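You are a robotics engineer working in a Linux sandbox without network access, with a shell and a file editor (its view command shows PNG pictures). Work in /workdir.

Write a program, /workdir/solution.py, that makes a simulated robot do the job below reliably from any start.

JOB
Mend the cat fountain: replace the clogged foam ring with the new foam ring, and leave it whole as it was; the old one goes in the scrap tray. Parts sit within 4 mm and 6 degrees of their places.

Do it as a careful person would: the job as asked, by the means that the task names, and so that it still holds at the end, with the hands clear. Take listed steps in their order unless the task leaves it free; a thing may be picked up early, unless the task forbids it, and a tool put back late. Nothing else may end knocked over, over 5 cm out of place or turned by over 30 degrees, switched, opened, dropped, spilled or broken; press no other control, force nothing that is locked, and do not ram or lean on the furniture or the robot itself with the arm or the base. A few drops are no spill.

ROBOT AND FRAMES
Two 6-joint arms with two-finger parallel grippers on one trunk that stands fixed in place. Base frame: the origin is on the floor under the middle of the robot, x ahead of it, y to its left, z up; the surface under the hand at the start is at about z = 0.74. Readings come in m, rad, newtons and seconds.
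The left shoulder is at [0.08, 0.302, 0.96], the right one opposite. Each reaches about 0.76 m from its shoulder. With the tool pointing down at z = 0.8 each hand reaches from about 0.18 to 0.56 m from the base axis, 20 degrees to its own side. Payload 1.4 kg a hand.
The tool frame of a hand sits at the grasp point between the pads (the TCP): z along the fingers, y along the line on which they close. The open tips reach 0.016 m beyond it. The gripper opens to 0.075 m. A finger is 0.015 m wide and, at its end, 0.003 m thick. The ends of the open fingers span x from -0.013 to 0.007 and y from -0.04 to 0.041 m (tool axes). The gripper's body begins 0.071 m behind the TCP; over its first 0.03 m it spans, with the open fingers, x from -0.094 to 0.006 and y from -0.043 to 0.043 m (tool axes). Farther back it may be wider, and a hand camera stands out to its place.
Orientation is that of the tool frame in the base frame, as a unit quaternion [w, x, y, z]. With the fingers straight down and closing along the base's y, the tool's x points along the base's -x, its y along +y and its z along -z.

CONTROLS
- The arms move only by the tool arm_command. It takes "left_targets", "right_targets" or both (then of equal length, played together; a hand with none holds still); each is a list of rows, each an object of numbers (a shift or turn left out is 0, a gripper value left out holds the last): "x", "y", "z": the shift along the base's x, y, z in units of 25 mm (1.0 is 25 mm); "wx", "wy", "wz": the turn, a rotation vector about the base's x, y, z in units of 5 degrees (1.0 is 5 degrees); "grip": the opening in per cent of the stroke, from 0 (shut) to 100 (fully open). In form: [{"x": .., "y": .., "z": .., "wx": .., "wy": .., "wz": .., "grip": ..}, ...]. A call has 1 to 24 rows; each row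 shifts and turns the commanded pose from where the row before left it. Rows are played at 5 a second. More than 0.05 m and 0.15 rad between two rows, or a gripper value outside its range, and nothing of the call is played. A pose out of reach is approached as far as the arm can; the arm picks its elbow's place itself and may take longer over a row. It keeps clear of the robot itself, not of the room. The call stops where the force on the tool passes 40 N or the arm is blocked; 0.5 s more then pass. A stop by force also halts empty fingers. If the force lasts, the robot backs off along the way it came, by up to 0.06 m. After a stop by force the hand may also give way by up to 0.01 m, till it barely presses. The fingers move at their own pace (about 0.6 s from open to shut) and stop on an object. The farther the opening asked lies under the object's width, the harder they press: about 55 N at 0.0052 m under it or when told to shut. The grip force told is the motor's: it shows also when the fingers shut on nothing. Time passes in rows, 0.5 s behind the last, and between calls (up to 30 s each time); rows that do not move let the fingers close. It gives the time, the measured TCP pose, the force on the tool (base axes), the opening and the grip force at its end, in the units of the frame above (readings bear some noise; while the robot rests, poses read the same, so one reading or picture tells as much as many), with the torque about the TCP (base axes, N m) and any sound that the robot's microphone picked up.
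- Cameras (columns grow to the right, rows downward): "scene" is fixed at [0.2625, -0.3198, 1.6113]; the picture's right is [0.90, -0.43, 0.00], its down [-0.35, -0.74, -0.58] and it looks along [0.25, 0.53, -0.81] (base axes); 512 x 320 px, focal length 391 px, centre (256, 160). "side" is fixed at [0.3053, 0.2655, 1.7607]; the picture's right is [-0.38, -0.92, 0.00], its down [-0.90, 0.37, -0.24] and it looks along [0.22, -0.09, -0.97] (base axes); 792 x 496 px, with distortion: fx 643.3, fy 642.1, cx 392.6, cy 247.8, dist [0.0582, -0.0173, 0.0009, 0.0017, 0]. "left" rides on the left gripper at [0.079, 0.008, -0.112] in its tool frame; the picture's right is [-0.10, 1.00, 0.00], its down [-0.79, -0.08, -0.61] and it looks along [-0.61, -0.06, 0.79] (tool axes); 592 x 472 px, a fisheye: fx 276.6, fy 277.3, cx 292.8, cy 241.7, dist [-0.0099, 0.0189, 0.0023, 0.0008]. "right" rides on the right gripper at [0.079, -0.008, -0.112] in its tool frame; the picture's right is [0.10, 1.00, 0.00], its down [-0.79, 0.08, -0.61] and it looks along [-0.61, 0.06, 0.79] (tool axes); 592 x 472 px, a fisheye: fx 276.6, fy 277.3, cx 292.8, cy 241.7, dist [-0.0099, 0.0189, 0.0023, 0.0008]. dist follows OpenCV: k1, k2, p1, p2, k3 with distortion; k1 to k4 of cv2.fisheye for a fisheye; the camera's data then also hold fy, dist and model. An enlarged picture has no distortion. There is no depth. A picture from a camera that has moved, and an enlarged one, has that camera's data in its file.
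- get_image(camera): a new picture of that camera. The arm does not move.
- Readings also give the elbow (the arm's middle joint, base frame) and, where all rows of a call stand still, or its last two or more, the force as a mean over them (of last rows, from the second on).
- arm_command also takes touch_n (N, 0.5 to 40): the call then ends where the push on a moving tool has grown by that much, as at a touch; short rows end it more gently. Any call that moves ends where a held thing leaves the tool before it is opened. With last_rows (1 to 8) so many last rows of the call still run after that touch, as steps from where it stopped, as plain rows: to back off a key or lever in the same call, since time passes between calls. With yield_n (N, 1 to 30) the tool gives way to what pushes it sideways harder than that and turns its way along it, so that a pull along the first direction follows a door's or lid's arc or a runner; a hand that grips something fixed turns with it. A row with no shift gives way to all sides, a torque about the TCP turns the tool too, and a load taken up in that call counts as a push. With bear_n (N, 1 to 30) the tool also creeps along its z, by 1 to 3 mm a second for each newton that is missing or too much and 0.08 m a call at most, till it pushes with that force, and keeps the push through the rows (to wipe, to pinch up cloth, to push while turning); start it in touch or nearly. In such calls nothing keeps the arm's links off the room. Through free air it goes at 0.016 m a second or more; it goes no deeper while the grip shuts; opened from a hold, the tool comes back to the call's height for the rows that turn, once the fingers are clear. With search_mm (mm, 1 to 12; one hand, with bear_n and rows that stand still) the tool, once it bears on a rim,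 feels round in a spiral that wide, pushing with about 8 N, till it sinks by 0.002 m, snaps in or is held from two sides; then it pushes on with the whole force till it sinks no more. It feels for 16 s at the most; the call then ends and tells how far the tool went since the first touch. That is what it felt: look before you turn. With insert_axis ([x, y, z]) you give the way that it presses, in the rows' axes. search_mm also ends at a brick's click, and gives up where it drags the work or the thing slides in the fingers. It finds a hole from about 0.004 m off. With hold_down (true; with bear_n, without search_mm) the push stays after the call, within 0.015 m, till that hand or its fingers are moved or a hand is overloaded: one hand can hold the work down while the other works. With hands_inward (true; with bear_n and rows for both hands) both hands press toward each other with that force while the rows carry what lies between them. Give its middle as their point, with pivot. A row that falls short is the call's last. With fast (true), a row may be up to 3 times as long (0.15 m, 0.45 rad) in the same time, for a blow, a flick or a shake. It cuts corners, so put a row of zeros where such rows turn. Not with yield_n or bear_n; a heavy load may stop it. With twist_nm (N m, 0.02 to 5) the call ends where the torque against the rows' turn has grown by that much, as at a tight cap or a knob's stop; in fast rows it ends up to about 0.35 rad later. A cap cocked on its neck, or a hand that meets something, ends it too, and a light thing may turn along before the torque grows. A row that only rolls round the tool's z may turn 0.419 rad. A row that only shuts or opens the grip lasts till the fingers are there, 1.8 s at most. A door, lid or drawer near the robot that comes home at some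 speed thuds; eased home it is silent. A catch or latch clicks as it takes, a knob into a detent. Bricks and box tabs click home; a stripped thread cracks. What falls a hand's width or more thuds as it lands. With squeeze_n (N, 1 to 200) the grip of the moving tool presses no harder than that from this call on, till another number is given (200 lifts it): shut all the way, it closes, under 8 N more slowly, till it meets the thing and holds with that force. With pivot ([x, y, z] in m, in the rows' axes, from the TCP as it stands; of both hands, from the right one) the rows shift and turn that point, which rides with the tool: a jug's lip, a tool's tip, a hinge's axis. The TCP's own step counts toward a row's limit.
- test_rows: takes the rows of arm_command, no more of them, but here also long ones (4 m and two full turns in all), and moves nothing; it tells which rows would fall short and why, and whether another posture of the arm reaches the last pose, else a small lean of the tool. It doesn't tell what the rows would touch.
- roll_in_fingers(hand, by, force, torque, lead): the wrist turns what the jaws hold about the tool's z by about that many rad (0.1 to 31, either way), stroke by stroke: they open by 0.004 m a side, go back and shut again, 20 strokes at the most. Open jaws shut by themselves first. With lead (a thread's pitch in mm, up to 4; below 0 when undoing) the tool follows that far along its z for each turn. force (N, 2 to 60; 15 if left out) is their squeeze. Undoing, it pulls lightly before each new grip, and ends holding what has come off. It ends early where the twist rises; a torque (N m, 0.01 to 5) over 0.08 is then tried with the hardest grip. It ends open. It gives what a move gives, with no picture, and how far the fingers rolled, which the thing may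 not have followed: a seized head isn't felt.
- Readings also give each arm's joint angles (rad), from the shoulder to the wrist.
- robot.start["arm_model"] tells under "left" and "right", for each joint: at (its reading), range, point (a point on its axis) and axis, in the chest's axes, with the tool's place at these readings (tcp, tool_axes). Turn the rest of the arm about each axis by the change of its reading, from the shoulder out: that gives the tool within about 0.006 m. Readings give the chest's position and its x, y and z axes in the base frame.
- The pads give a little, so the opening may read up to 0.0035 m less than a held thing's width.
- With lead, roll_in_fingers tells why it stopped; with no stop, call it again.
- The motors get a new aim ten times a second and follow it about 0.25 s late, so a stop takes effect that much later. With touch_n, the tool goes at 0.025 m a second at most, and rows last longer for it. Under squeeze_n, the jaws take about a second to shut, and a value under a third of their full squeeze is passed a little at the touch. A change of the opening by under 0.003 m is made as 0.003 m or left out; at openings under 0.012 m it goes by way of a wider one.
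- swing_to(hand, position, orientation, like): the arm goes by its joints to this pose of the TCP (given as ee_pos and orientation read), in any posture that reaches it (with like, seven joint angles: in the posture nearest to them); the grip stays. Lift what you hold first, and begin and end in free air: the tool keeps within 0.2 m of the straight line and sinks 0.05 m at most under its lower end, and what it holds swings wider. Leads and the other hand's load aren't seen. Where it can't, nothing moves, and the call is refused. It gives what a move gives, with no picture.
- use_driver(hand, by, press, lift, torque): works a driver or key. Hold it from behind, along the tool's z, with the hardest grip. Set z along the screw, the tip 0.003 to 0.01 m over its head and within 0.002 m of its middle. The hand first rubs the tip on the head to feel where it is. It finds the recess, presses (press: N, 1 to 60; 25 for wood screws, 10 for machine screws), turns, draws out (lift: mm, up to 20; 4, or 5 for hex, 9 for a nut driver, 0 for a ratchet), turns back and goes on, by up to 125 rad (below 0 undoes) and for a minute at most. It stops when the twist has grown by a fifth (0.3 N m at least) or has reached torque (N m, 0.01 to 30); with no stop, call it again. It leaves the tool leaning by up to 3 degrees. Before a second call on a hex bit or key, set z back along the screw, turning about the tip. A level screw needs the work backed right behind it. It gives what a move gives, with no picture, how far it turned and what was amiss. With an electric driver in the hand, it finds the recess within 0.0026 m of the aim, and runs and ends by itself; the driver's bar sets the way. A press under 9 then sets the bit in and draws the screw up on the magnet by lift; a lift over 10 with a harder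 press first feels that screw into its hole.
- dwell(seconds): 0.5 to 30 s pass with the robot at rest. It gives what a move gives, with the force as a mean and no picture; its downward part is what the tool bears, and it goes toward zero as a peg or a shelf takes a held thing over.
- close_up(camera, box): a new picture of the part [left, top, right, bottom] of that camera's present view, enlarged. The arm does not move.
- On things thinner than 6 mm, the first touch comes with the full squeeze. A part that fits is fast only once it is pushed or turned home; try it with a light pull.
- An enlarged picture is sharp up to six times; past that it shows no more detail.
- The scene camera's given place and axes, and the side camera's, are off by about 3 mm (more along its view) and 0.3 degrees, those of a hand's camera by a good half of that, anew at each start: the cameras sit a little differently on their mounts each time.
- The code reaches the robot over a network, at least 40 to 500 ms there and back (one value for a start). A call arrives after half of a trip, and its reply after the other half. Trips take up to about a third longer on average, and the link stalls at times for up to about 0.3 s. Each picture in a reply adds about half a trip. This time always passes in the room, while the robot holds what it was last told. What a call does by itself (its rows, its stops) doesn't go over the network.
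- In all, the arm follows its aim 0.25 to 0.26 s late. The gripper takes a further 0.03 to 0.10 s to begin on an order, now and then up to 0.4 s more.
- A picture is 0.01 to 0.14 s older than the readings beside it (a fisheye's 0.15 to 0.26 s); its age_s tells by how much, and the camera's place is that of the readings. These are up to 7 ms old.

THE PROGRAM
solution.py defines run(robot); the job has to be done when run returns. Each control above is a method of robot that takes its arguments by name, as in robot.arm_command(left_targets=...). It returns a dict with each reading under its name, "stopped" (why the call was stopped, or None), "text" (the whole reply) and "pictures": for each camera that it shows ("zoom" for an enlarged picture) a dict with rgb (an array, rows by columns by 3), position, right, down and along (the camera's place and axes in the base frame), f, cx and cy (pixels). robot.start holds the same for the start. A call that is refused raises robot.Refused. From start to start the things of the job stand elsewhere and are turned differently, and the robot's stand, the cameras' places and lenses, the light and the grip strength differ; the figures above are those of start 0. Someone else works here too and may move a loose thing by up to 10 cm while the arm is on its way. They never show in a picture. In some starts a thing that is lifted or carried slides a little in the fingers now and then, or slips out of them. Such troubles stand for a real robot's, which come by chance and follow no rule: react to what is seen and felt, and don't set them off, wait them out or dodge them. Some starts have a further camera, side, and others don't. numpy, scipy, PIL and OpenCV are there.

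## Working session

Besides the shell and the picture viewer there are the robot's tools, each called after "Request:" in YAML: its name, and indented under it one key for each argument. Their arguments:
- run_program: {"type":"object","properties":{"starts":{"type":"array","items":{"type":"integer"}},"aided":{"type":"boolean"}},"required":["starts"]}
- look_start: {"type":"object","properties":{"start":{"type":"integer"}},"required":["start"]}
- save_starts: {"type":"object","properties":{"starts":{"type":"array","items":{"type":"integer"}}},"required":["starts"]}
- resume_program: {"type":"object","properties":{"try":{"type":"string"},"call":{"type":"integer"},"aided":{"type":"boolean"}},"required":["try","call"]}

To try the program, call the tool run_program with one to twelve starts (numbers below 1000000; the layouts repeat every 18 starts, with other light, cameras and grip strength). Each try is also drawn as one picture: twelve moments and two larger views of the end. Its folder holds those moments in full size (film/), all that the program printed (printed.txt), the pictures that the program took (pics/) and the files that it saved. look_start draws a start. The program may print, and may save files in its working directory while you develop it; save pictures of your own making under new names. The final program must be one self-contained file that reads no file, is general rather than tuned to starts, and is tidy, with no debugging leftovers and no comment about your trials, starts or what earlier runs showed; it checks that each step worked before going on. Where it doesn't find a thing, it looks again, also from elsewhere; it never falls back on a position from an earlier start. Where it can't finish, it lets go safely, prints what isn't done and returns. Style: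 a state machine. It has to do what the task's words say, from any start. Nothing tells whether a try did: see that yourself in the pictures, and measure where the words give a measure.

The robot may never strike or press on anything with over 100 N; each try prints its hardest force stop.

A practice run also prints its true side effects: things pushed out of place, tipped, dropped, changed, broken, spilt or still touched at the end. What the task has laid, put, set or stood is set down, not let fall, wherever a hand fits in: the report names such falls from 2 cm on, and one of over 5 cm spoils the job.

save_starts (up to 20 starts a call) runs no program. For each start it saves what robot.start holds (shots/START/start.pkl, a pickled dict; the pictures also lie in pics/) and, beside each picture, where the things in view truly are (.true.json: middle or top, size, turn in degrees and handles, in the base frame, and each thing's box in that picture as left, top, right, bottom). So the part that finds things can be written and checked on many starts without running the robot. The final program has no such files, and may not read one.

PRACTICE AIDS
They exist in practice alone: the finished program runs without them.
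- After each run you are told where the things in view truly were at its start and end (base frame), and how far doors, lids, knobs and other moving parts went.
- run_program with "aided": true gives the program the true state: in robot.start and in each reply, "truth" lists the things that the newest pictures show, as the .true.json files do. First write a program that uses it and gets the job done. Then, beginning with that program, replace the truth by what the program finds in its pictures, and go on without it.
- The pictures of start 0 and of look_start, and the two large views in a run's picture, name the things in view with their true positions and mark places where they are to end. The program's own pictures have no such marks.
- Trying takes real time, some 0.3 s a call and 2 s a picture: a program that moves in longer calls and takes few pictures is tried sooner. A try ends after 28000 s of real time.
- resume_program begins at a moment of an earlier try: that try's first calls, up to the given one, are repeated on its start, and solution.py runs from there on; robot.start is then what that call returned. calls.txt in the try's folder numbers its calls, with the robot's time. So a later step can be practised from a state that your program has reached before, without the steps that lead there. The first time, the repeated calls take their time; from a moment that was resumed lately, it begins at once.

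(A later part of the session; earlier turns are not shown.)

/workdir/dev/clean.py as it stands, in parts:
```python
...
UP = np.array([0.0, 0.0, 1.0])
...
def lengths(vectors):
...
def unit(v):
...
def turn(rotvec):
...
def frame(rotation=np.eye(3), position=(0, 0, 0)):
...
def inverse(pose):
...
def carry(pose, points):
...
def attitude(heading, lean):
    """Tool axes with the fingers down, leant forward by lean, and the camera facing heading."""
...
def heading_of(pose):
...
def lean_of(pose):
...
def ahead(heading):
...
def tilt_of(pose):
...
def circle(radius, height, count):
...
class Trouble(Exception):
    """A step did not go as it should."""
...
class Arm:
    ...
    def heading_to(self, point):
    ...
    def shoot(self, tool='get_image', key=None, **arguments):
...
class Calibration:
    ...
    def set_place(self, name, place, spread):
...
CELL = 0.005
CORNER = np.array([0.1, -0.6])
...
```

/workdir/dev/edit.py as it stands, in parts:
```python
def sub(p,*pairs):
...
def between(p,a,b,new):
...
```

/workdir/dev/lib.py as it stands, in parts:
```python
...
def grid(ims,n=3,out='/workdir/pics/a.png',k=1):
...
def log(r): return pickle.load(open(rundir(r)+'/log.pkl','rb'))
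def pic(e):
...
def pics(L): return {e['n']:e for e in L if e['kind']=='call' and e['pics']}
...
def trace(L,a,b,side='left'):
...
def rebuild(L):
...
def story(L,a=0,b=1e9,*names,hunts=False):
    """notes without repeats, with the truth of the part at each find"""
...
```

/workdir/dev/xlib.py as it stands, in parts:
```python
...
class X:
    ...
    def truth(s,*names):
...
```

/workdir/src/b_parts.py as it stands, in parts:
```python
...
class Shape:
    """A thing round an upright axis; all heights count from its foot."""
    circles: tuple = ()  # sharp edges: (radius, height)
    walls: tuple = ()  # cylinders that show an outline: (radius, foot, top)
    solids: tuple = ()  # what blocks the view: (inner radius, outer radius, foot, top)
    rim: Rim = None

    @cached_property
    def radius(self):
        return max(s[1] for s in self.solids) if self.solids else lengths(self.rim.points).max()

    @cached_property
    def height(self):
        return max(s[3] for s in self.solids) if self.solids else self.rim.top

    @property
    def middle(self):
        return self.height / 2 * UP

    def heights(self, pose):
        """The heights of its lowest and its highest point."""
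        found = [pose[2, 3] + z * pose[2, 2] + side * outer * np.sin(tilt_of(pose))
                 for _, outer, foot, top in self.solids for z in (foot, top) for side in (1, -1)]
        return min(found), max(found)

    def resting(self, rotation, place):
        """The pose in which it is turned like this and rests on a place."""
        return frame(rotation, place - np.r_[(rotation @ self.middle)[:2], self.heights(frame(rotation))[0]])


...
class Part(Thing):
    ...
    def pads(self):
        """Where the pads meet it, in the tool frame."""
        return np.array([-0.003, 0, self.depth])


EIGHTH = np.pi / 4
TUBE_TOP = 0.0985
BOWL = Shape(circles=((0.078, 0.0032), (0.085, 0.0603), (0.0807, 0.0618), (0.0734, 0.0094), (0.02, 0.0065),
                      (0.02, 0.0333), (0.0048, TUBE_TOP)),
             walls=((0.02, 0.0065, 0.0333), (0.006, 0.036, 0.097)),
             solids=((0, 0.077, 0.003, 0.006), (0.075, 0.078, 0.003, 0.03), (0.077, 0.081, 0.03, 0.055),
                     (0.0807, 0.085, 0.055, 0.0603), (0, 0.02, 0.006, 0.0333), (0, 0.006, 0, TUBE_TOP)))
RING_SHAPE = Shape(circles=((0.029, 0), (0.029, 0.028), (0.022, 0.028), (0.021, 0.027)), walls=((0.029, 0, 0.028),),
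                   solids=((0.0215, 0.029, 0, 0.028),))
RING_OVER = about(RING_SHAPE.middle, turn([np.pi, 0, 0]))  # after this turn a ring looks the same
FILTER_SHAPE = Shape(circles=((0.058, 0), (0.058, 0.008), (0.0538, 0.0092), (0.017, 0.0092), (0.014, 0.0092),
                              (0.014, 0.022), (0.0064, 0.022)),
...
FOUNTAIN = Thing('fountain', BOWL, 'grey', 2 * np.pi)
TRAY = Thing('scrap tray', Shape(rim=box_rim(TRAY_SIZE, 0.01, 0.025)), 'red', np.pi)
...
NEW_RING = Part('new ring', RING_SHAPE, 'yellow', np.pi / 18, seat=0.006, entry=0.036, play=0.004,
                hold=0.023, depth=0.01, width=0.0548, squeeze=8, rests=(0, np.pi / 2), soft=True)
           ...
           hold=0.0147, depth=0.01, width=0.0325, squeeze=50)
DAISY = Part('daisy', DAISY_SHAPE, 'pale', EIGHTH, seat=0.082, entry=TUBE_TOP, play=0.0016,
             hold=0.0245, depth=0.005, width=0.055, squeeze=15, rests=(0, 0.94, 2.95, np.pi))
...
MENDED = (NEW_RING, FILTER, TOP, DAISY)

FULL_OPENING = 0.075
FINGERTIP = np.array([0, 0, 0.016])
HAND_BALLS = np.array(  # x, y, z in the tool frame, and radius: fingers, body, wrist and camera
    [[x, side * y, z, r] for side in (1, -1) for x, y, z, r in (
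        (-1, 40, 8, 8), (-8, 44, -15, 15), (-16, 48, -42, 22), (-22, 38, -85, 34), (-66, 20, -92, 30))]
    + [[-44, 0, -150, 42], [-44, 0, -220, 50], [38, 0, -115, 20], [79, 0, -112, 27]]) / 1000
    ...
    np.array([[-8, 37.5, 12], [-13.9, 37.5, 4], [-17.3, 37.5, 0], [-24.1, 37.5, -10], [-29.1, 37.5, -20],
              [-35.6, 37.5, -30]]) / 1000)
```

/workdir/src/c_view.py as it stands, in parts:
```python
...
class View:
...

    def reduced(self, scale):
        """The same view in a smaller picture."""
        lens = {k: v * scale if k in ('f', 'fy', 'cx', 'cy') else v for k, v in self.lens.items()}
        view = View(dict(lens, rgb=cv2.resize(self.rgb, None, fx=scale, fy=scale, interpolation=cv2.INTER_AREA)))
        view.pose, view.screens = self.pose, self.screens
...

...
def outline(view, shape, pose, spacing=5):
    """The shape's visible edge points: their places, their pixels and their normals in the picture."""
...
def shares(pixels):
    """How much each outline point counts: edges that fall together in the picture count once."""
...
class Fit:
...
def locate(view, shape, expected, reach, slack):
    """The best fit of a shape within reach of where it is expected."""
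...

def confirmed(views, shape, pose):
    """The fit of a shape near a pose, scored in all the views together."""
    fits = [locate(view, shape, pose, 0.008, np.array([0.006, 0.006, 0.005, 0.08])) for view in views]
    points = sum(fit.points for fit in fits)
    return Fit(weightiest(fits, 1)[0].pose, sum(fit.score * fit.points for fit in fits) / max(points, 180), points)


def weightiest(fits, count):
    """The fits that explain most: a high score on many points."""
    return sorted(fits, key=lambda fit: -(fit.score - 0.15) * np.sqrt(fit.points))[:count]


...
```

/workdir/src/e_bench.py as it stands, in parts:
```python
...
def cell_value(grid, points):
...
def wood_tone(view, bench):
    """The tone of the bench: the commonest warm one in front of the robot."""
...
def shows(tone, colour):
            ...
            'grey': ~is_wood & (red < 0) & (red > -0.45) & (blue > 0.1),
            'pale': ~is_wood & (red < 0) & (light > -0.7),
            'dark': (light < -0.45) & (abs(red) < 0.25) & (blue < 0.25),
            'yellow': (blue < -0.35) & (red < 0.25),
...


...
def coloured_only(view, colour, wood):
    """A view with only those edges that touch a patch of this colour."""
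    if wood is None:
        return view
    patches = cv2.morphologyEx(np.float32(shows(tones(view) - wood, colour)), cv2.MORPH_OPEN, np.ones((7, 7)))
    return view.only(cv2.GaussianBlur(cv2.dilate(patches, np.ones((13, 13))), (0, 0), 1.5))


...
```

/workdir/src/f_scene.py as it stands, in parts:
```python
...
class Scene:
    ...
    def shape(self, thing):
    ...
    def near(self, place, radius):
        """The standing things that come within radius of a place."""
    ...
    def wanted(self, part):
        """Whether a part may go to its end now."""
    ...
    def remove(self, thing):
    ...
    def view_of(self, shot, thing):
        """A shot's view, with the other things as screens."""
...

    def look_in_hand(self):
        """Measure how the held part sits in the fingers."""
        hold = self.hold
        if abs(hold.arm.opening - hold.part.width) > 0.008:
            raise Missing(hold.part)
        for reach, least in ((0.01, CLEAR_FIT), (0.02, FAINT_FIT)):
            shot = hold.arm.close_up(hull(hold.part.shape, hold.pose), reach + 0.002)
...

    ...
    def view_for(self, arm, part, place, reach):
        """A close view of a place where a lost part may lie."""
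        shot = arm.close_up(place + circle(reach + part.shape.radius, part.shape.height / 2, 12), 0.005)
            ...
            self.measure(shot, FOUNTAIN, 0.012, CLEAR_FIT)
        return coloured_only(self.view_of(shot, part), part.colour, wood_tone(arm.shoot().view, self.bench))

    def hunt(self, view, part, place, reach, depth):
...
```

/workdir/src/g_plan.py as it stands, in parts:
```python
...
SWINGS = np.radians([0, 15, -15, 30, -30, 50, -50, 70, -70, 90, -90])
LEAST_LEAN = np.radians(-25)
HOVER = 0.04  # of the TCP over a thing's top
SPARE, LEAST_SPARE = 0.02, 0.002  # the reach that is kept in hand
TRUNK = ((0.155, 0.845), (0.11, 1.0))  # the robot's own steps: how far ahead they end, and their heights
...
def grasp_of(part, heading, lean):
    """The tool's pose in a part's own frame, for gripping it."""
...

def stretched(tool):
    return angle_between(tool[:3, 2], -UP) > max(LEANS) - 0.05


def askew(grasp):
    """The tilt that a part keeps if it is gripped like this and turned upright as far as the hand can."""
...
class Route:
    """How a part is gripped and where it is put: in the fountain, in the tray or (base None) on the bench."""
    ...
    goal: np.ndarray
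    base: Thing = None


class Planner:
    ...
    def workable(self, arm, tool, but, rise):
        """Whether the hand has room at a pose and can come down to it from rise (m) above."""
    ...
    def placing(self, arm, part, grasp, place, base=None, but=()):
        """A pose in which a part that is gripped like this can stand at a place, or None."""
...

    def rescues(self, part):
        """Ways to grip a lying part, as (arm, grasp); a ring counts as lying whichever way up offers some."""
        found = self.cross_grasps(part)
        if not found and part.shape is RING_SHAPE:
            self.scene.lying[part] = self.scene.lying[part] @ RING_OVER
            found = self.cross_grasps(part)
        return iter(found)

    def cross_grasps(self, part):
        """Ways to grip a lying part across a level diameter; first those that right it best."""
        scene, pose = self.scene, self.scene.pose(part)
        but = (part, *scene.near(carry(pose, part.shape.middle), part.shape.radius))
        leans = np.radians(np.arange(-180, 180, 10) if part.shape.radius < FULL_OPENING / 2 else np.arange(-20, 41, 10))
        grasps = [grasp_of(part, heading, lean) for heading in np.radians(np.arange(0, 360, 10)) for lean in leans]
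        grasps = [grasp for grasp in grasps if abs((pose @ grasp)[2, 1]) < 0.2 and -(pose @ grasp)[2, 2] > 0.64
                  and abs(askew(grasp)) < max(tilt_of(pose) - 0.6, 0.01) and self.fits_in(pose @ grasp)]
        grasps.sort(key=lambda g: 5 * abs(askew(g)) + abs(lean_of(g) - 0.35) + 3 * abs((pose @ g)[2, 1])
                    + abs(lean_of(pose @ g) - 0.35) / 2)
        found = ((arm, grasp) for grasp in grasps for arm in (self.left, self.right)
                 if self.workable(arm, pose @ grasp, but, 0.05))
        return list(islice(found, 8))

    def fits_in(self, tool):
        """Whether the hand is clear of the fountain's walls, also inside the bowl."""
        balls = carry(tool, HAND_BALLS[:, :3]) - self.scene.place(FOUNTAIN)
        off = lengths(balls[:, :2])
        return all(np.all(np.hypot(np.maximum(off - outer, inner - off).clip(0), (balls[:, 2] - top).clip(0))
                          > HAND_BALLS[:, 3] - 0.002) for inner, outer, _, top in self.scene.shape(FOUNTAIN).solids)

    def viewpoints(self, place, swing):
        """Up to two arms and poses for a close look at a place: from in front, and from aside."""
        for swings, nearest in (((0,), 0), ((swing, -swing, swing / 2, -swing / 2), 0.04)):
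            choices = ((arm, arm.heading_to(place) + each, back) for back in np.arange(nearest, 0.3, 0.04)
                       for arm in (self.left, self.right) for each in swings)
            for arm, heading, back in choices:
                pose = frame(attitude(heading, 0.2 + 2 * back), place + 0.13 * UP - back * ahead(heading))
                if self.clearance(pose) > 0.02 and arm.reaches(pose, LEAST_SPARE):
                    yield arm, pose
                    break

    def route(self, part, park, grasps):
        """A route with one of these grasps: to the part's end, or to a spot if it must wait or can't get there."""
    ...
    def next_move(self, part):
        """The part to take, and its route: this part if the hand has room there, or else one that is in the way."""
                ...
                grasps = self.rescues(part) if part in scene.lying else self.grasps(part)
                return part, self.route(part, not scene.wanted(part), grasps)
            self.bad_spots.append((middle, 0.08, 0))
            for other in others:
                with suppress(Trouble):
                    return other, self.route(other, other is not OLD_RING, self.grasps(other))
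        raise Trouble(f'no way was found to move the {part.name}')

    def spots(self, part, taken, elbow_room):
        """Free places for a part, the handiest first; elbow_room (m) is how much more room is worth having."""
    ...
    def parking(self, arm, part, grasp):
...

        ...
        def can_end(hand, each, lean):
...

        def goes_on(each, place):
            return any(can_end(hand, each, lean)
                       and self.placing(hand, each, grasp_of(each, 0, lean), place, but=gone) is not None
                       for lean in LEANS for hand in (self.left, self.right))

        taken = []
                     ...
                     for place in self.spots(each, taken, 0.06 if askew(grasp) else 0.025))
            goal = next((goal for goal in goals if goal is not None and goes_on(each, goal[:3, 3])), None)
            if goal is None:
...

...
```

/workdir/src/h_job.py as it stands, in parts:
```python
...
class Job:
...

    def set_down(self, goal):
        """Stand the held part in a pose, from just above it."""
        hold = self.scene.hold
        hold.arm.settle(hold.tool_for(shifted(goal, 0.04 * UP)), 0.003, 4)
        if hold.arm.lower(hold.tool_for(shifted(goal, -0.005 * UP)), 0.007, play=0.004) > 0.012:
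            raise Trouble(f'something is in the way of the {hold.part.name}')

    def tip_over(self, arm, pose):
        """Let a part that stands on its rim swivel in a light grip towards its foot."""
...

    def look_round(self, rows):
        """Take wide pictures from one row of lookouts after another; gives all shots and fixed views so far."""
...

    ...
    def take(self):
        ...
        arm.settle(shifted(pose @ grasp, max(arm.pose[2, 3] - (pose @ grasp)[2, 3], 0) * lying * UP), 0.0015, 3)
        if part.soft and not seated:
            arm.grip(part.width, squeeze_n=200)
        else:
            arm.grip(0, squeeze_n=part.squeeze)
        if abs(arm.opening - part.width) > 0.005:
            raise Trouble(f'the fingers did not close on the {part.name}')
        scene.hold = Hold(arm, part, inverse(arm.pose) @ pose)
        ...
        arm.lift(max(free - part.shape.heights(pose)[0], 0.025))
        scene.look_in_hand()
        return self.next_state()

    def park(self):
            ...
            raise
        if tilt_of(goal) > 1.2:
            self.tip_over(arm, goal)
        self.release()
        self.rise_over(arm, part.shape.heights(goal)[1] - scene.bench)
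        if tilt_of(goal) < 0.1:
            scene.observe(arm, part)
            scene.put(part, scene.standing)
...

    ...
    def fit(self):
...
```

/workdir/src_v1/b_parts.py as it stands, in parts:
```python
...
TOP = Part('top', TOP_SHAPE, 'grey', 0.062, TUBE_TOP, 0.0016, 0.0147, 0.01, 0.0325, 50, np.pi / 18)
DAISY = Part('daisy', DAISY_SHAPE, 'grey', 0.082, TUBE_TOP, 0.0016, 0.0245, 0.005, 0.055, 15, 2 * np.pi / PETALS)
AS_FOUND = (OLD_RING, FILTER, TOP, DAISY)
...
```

```bash
cd /workdir && cat > /tmp/s.py <<'E'
exec(open('/workdir/dev/lib.py').read())
L=log('28:35'); story(L,644,700,'fountain top',hunts=True)
P=pics(L); print([(n,e['name'],e['args']['camera']) for n,e in P.items() if 646<=n<=666])
end=[e for e in L if e['kind']=='end'][0]; room=end['map'][0]
ims=[cv2.resize(pic(P[n])['rgb'][:,:,::-1],None,fx=.7,fy=.7) for n in P if 646<=n<=658][:5]
m=np.uint8(np.clip(room*2000,0,255))[::-1,::-1]; m=cv2.cvtColor(cv2.resize(m,None,fx=2,fy=2),cv2.COLOR_GRAY2BGR); c=(np.array([.36,.14])-CORNER)/CELL; cv2.circle(m,(int(2*(299-c[1])),int(2*(159-c[0]))),34,(0,0,255),1)
grid(ims+[m],3,k=.85); trace(log('28:40'),283,291)
E
python3 /tmp/s.py | cut -c1-250
```

```text
take top #627-644 t979 cpu1.3 left l20 [0.5705 0.1504] 
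  #645  heard: thud 
DROP #646 top [-0.203  0.002  0.149] 
  hunt #660 0.03 n580 at [0.352 0.145 0.746] tilt 3 [0.03] [([0.346, 0.139, 0.75], 0)]
  hunt #663 0.38 n91 at [0.572 0.151 0.787] tilt 12 [0.41, 0.28, 0.36] [([0.346, 0.139, 0.75], 0)]
  hunt #666 0.47 n113 at [0.573 0.152 0.779] tilt 24 [0.43, 0.49, 0.41] [([0.346, 0.139, 0.75], 0)]
  FOUND #666 top [0.574 0.152 0.778] tilt 25 lying conf [0.42, 0.4, 0.4, 0.4, 0.39] [([0.346, 0.139, 0.75], 0)]
#666 take top TROUBLE no way was found to move the top 
take top #666-666 t1009 cpu0.0 left l20 [0.5705 0.1504] 
  hunt #680 0.44 n125 at [0.57  0.151 0.79 ] tilt 10 [0.41, 0.36, 0.43] [([0.346, 0.139, 0.75], 0)]
  hunt #683 0.25 n152 at [0.57  0.151 0.784] tilt 35 [0.24, 0.23, 0.22] [([0.346, 0.139, 0.75], 0)]
  hunt #686 0.02 n508 at [0.391 0.13  0.753] tilt 9 [0.02] [([0.346, 0.139, 0.75], 0)]
  hunt #689 0.06 n556 at [0.793 0.161 0.734] tilt 3 [0.06] [([0.346, 0.139, 0.75], 0)]
  hunt #692 0.16 n608 at [ 0.794 -0.051  0.768] tilt 6 [0.16] [([0.346, 0.139, 0.75], 0)]
  FOUND #692 top [0.57  0.151 0.791] tilt 9 lying conf [0.36, 0.35, 0.33, 0.32, 0.3] [([0.346, 0.139, 0.75], 0)]
#699 take top TROUBLE the top is not found 
take top #692-699 t1066 cpu1.1 left l30 [0.5706 0.1507] 
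[(648, 'get_image', 'left'), (649, 'get_image', 'right'), (651, 'get_image', 'left'), (652, 'get_image', 'scene'), (653, 'get_image', 'side'), (655, 'get_image', 'left'), (656, 'get_image', 'scene'), (657, 'get_image', 'side'), (659, 'close_up', 'lef
283   fit r0.029 0.86 212.91670274170275 [565.1 191.9  35.7] tilt [-23.7  52.2] moved [ 1.  -0.1  0.8]
284 cmd [  3.9   0.6 -56.4] at [558.2 214.9  93.1] F [-0.9, -0.1, 1.1] o 0.0745 0.0 
285 cmd [ -4.3  -0.2 -12.2] at [554.1 215.   81.1] F [-1.4, -0.5, 1.2] o 0.0745 0.0 
286   fit r0.029 0.88 218.77665945165944 [564.6 192.3  35.1] tilt [-23.6  52.2] moved [-0.4  0.5 -0.7]
287 cmd [ -0.6   0.2 -10. ] at [551.  214.4  70.1] F [-1.0, -0.3, 1.5] o 0.0745 0.1 
288 cmd [  2.6   0.8 -10.1] at [554.1 216.   65. ] F [1.8, 0.5, 3.0] o 0.0745 0.1 
289 cmd [-0.5 -0.8 -7.8] at [553.9 214.1  64.4] F [1.9, 2.0, 6.8] o 0.0745 0.1 
290 cmd [ 0.9 -0.2 12.1] at [554.1 215.7  65. ] F [-2.4, -0.4, 2.3] o 0.0745 0.4 
290 #290 take clogged ring TROUBLE the fingers did not get down to the clogged ring
290 take clogged ring #280-290 t369 cpu1.5 left l60 [ 0.4534 -0.1532]
290 STATE recover clogged ring
291 cmd [-0.1  0.  20. ] at [548.2 215.7  68.7] F [1.2, -1.0, -2.7] o 0.0745 0.0 
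```

View /workdir/pics/a.png

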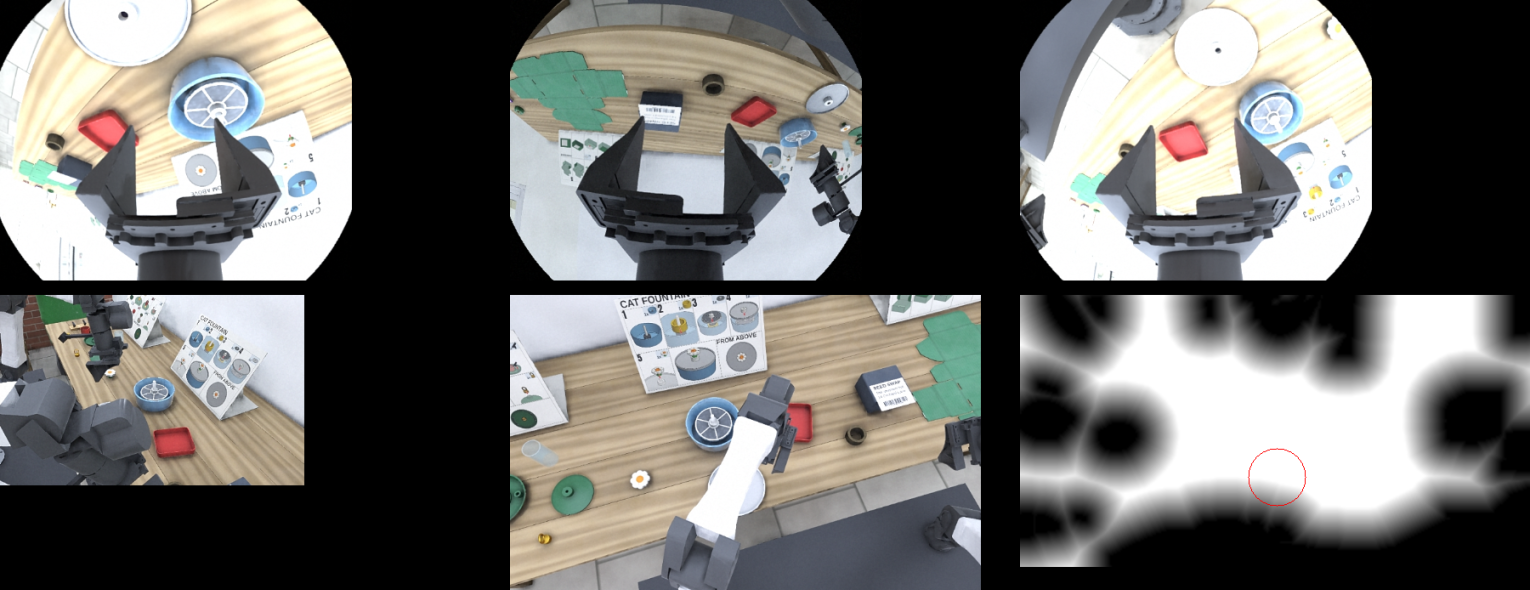

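```bash
cd /workdir && cat > /tmp/e.py <<'E'
exec(open('/workdir/dev/edit.py').read())
sub('src/b_parts.py',("DAISY_SHAPE, 'pale'","DAISY_SHAPE, 'grey'"),
('''        return np.array([-0.003, 0, self.depth])
''','''        return np.array([-0.003, 0, self.depth])

    @property
    def small(self):
        """Whether all of it fits between the fingers."""
        return 2 * self.shape.radius < FULL_OPENING

    def toppled(self, pose):
        """The pose in which it comes to rest if it is let go on the bench in this one."""
        tilt = tilt_of(pose)
        fall = min(self.rests, key=lambda rest: abs(rest - tilt)) - tilt
        place = np.r_[carry(pose, self.shape.middle)[:2], self.shape.heights(pose)[0]]
        return self.shape.resting(turn(fall * unit(np.cross(UP, pose[:3, 2]))) @ pose[:3, :3], place)
'''),
("EIGHTH = np.pi / 4\n","EIGHTH = np.pi / 4\nFULL_OPENING = 0.075\n"),
("FULL_OPENING = 0.075\nFINGERTIP","FINGERTIP"),
('''              [-35.6, 37.5, -30]]) / 1000)
''','''              [-35.6, 37.5, -30]]) / 1000)
FINGER_CORNERS = np.array([[x, side * y, z] for side in (1, -1) for z in np.arange(16, -61, -6)
                           for x in (6, max(0.65 * z - 17, -45)) for y in (37.5, max(43 - 0.34 * z, 41))]) / 1000
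'''))
sub('src/e_bench.py',("            'pale': ~is_wood & (red < 0) & (light > -0.7),\n",""),
('''    """A view with only those edges that touch a patch of this colour."""
    if wood is None:
        return view
''','''    """A view with only those edges that touch a patch of this colour."""
'''))
sub('src/f_scene.py',
('''        return coloured_only(self.view_of(shot, part), part.colour, wood_tone(arm.shoot().view, self.bench))
''','''        view = self.view_of(shot, part)
        wood = wood_tone(arm.shoot().view, self.bench) if part.shape is RING_SHAPE else None
        return view if wood is None else coloured_only(view, part.colour, wood)
'''),
('''        """A close view of a place where a lost part may lie."""''','''        """A close view of a place where a lost part may lie; a ring's plain outline needs its colour to go by."""'''))
between('src/c_view.py','def confirmed(','def weightiest','''def confirmed(views, shape, pose):
    """The fit of a shape near a pose, scored in all the views together; one that is mostly hidden proves little."""
    fits = [locate(view, shape, pose, 0.008, np.array([0.006, 0.006, 0.005, 0.08])) for view in views]
    whole = sum(shares(outline(view.unscreened, shape, pose)[1]).sum() for view in views)
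    points = max(sum(fit.points for fit in fits), 0.6 * whole, 150)
    return Fit(weightiest(fits, 1)[0].pose, sum(fit.score * fit.points for fit in fits) / points, points)


''')
sub('src/c_view.py',('''    def reduced(self''','''    @property
    def unscreened(self):
        view = copy(self)
        view.screens = []
        return view

    def reduced(self'''))
sub('src/g_plan.py',
("    base: Thing = None\n","    base: Thing = None\n    rough: bool = False  # the part is gripped anyhow, only to bring it to a handier place\n"),
('''def stretched(tool):''','''@cache
def all_grasps(part):
    leans = np.arange(-180, 180, 10) if part.small else np.arange(-20, 41, 10)
    return np.array([grasp_of(part, heading, lean)
                     for heading in np.radians(np.arange(0, 360, 10)) for lean in np.radians(leans)])


def stretched(tool):'''))
between('src/g_plan.py','    def rescues(','    def viewpoints','''    def rescues(self, part):
        """Ways to grip a lying part, as (arm, grasp); a ring counts as lying whichever way up offers some."""
        lying = self.scene.lying
        if part.shape is RING_SHAPE and not any(self.cross_grasps(part, lying[part])):
            lying[part] = lying[part] @ RING_OVER
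        return islice(self.cross_grasps(part, lying[part]), 8)

    def cross_grasps(self, part, pose):
        """Ways to grip a part across a level diameter and to turn it well towards upright; the best first."""
        tools = pose @ all_grasps(part)
        grasps = [grasp for grasp in all_grasps(part)[(abs(tools[:, 2, 1]) < 0.2) & (tools[:, 2, 2] < -0.64)]
                  if abs(askew(grasp)) < np.clip(tilt_of(pose) - 0.6, 0.01, MOST_ASKEW)]
        grasps.sort(key=lambda g: 5 * abs(askew(g)) + abs(lean_of(g) - 0.35) + 3 * abs((pose @ g)[2, 1])
                    + abs(lean_of(pose @ g) - 0.35) / 2)
        return ((arm, grasp) for grasp in grasps for arm in (self.left, self.right)
                if self.gets_at(arm, pose @ grasp, part, pose))

    def gets_at(self, arm, tool, part, pose):
        """Whether the hand can get to a part that lies in a pose, on the bench or on, against or in something."""
        beds = self.scene.near(carry(pose, part.shape.middle), part.shape.radius)
        return self.fits_in(tool) and self.workable(arm, tool, (part, *beds), 0.05)

    def fits_in(self, tool):
        """Whether the hand is clear of the fountain's walls, also inside the bowl."""
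        body = HAND_BALLS[HAND_BALLS[:, 2] < -0.07]
        points = carry(tool, np.vstack([FINGER_CORNERS, body[:, :3]])) - self.scene.place(FOUNTAIN)
        off, radii = lengths(points[:, :2]), np.r_[np.full(len(FINGER_CORNERS), self.margin / 2), body[:, 3]]
        return all(np.all(np.hypot(np.maximum(off - outer, inner - off).clip(0), (points[:, 2] - top).clip(0)) > radii)
                   for inner, outer, _, top in self.scene.shape(FOUNTAIN).solids)

    def fetching(self, part):
        """A rough route that brings a small lying part to where a proper grip can get at it."""
        pose = self.scene.lying[part]
        aim = min(carry(pose, [part.shape.middle, part.hold * UP]), key=lambda point: point[2])
        choices = ((arm, attitude(arm.heading_to(aim) + swing, lean))
                   for lean in (*LEANS, 0) for arm in (self.left, self.right) for swing in SWINGS)
        tools = ((arm, frame(axes, aim - axes @ part.pads)) for arm, axes in choices)
        for arm, tool in islice(((arm, tool) for arm, tool in tools if self.gets_at(arm, tool, part, pose)), 3):
            grasp = inverse(pose) @ tool
            for place in islice(self.spots(part, [], 0.06), 12):
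                for swing in arm.heading_to(place) - heading_of(tool) + SWINGS:
                    goal = part.shape.resting(turn(swing * UP) @ pose[:3, :3], place)
                    if self.workable(arm, goal @ grasp, [part], 0.05) and self.can_be_righted(part, goal):
                        return Route(arm, grasp, goal, rough=True)
        raise Trouble(f'no way was found to fetch the {part.name}')

    def can_be_righted(self, part, pose):
        """Whether a part that is let go in a pose comes to stand, or lies so that it can be taken further."""
        rest = part.toppled(pose)
        sides = [rest, rest @ RING_OVER] if part.shape is RING_SHAPE else [rest]
        return any(tilt_of(side) < 0.1 or any(self.cross_grasps(part, side)) for side in sides)

''')
sub('src/g_plan.py',
("LEAST_LEAN = np.radians(-25)\n","LEAST_LEAN = np.radians(-25)\nMOST_ASKEW = np.radians(92)  # a part that is let go with more tilt falls on its head\n"),
('''                return part, self.route(part, not scene.wanted(part), grasps)
''','''                return part, self.route(part, not scene.wanted(part), grasps)
            if part in scene.lying and part.small:
                with suppress(Trouble):
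                    return part, self.fetching(part)
'''),
('''        def goes_on(each, place):
            return any(can_end(hand, each, lean)
                       and self.placing(hand, each, grasp_of(each, 0, lean), place, but=gone) is not None
                       for lean in LEANS for hand in (self.left, self.right))
''','''        def goes_on(each, goal):
            return self.can_be_righted(each, goal) and any(
                can_end(hand, each, lean) and self.placing(hand, each, grasp_of(each, 0, lean), goal[:3, 3], but=gone) is not None
                for lean in LEANS for hand in (self.left, self.right))
'''),
("goes_on(each, goal[:3, 3])), None)","goes_on(each, goal)), None)"))
between('src/h_job.py','    def tip_over','    def look_round','')
sub('src/h_job.py',
('''        if tilt_of(goal) > 1.2:
            self.tip_over(arm, goal)
''',''),
('''    def set_down(self, goal):
        """Stand the held part in a pose, from just above it."""''','''    def look_in_hand(self):
        if not self.route.rough:
            self.scene.look_in_hand()

    def set_down(self, goal):
        """Stand the held part in a pose, from just above it."""'''),
("0.007, play=0.004) > 0.012:","0.007, play=0.004) > (0.025 if self.route.rough else 0.012):"),
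('''        if part.soft and not seated:
''','''        if part.soft and not (seated or self.route.rough):
'''),
("        if abs(arm.opening - part.width) > 0.005:\n","        if arm.opening < 0.005 if self.route.rough else abs(arm.opening - part.width) > 0.005:\n"),
('''0.025))
        scene.look_in_hand()
        return''','''0.025))
        self.look_in_hand()
        return'''),
('''UP)))
        scene.look_in_hand()
        try:''','''UP)))
        self.look_in_hand()
        try:'''),
("        if tilt_of(goal) < 0.1:\n","        if tilt_of(goal) < 0.1 and not self.route.rough:\n"))
E
python3 /tmp/e.py; dev/build.sh probe drop
cat > dev/t14.py <<'E'
exec(open('/workdir/dev/lib.py').read())
# a toppled daisy anywhere: what does the planner do?
import time,collections
from multiprocessing import Pool
def one(r):
    L=log(r); j=rebuild(L); sc=j.scene; pl=j.planner; rng=np.random.default_rng(1); C=collections.Counter(); worst=0
    from geo import truth
    sc.calibration.set_place(NEW_RING,np.array(truth(int(r.split(':')[1])%18)['new foam ring']['centre']),.01)
    home=pl.next_move(DAISY)[1].goal[:3,3]; sc.stack=list(MENDED[:3]); sc.standing=[FOUNTAIN,TRAY]
    for k in range(16):
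        while True:
            p=home+rng.uniform(.03,.1)*ahead(rng.uniform(0,7))
            if not sc.near(p,.03) and cell_value(sc.map.room,p)>.02: break
        sc.remove(DAISY); pl.bad_spots=[]; sc.lying={DAISY:DAISY.shape.resting(turn((.94,np.pi)[k%4==0]*ahead(rng.uniform(0,7))),p)}; s=''
        for step in range(5):
            t=time.time()
            try: part,rt=pl.next_move(DAISY)
            except Trouble: s+='X'; break
            finally: worst=max(worst,time.time()-t)
            s+='r' if rt.rough else 'F' if rt.base else 'p'
            if rt.base: break
            rest=DAISY.toppled(rt.goal); sc.remove(DAISY)
            if tilt_of(rest)<.1: sc.calibration.set_place(DAISY,rest[:3,3],.01); sc.standing.append(DAISY)
            else: sc.lying[DAISY]=rest
        C[s]+=1
    return r,home[:2].round(2),dict(C),round(worst,1)
with Pool(2) as p:
    for o in p.map(one,sys.argv[1:] or ['18:0','18:1','19:2','22:3','19:4','19:5','19:6','19:7','22:8','22:9','20:10','22:11','22:12','22:13','22:14','22:15','25:16','25:17']): print(*o)
E
timeout 550 python3 dev/t14.py
```

```text
2113 lines
```

```bash
cd /workdir && ls -la && wc -l src/*.py dev/*.py && cat dev/build.sh
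```

```text
total 144
drwxr-xr-x  9 agent agent   4096 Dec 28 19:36 .
drwxr-xr-x 22 root  root    4096 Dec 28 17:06 ..
drwxr-xr-x  2 agent agent   4096 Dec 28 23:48 dev
drwxr-xr-x  2 agent agent   4096 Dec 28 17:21 pics
drwxr-xr-x 68 agent agent   4096 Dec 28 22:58 runs
drwxr-xr-x 20 agent agent   4096 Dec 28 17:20 shots
-rw-r--r--  1 agent agent 101333 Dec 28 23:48 solution.py
drwxr-xr-x  2 agent agent   4096 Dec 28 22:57 src
drwxr-xr-x  2 agent agent   4096 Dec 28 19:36 src_v1
drwxr-xr-x  3 agent agent   4096 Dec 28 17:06 start0
   131 src/a_geom.py
   162 src/b_parts.py
   303 src/c_view.py
   312 src/d_arm.py
   139 src/e_bench.py
   267 src/f_scene.py
   304 src/g_plan.py
   397 src/h_job.py
    52 dev/base0.py
    63 dev/cal2.py
    35 dev/calib.py
  2019 dev/clean.py
    19 dev/drop.py
    22 dev/e1.py
    52 dev/e2.py
    26 dev/e20.py
    18 dev/e21.py
    51 dev/e3.py
    25 dev/e4.py
    54 dev/e5.py
    43 dev/e6.py
    40 dev/e7.py
    19 dev/e8.py
    26 dev/e9.py
     8 dev/edit.py
   114 dev/fit0.py
    29 dev/geo.py
   140 dev/lib.py
    33 dev/plan_all.py
    73 dev/probe.py
     6 dev/show.py
    12 dev/t1.py
    16 dev/t10.py
     7 dev/t11.py
    22 dev/t12.py
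    18 dev/t13.py
    28 dev/t14.py
    13 dev/t2.py
    15 dev/t3.py
    39 dev/t4.py
    16 dev/t5.py
    38 dev/t6.py
    10 dev/t7.py
    18 dev/t8.py
     8 dev/t9.py
    39 dev/xlib.py
  5281 total
#!/bin/bash
cd /workdir
python3 - "$@" <<'P'
import sys,glob
s='\n\n\n'.join(open(f).read().strip('\n') for f in sorted(glob.glob('src/[a-z]_*.py')))+'\n'
open('dev/clean.py','w').write(s)
for extra in sys.argv[1:]: s+='\n'+open(f'dev/{extra}.py').read()
compile(s,'solution.py','exec'); open('solution.py','w').write(s); print(len(s.splitlines()),'lines')
P
```

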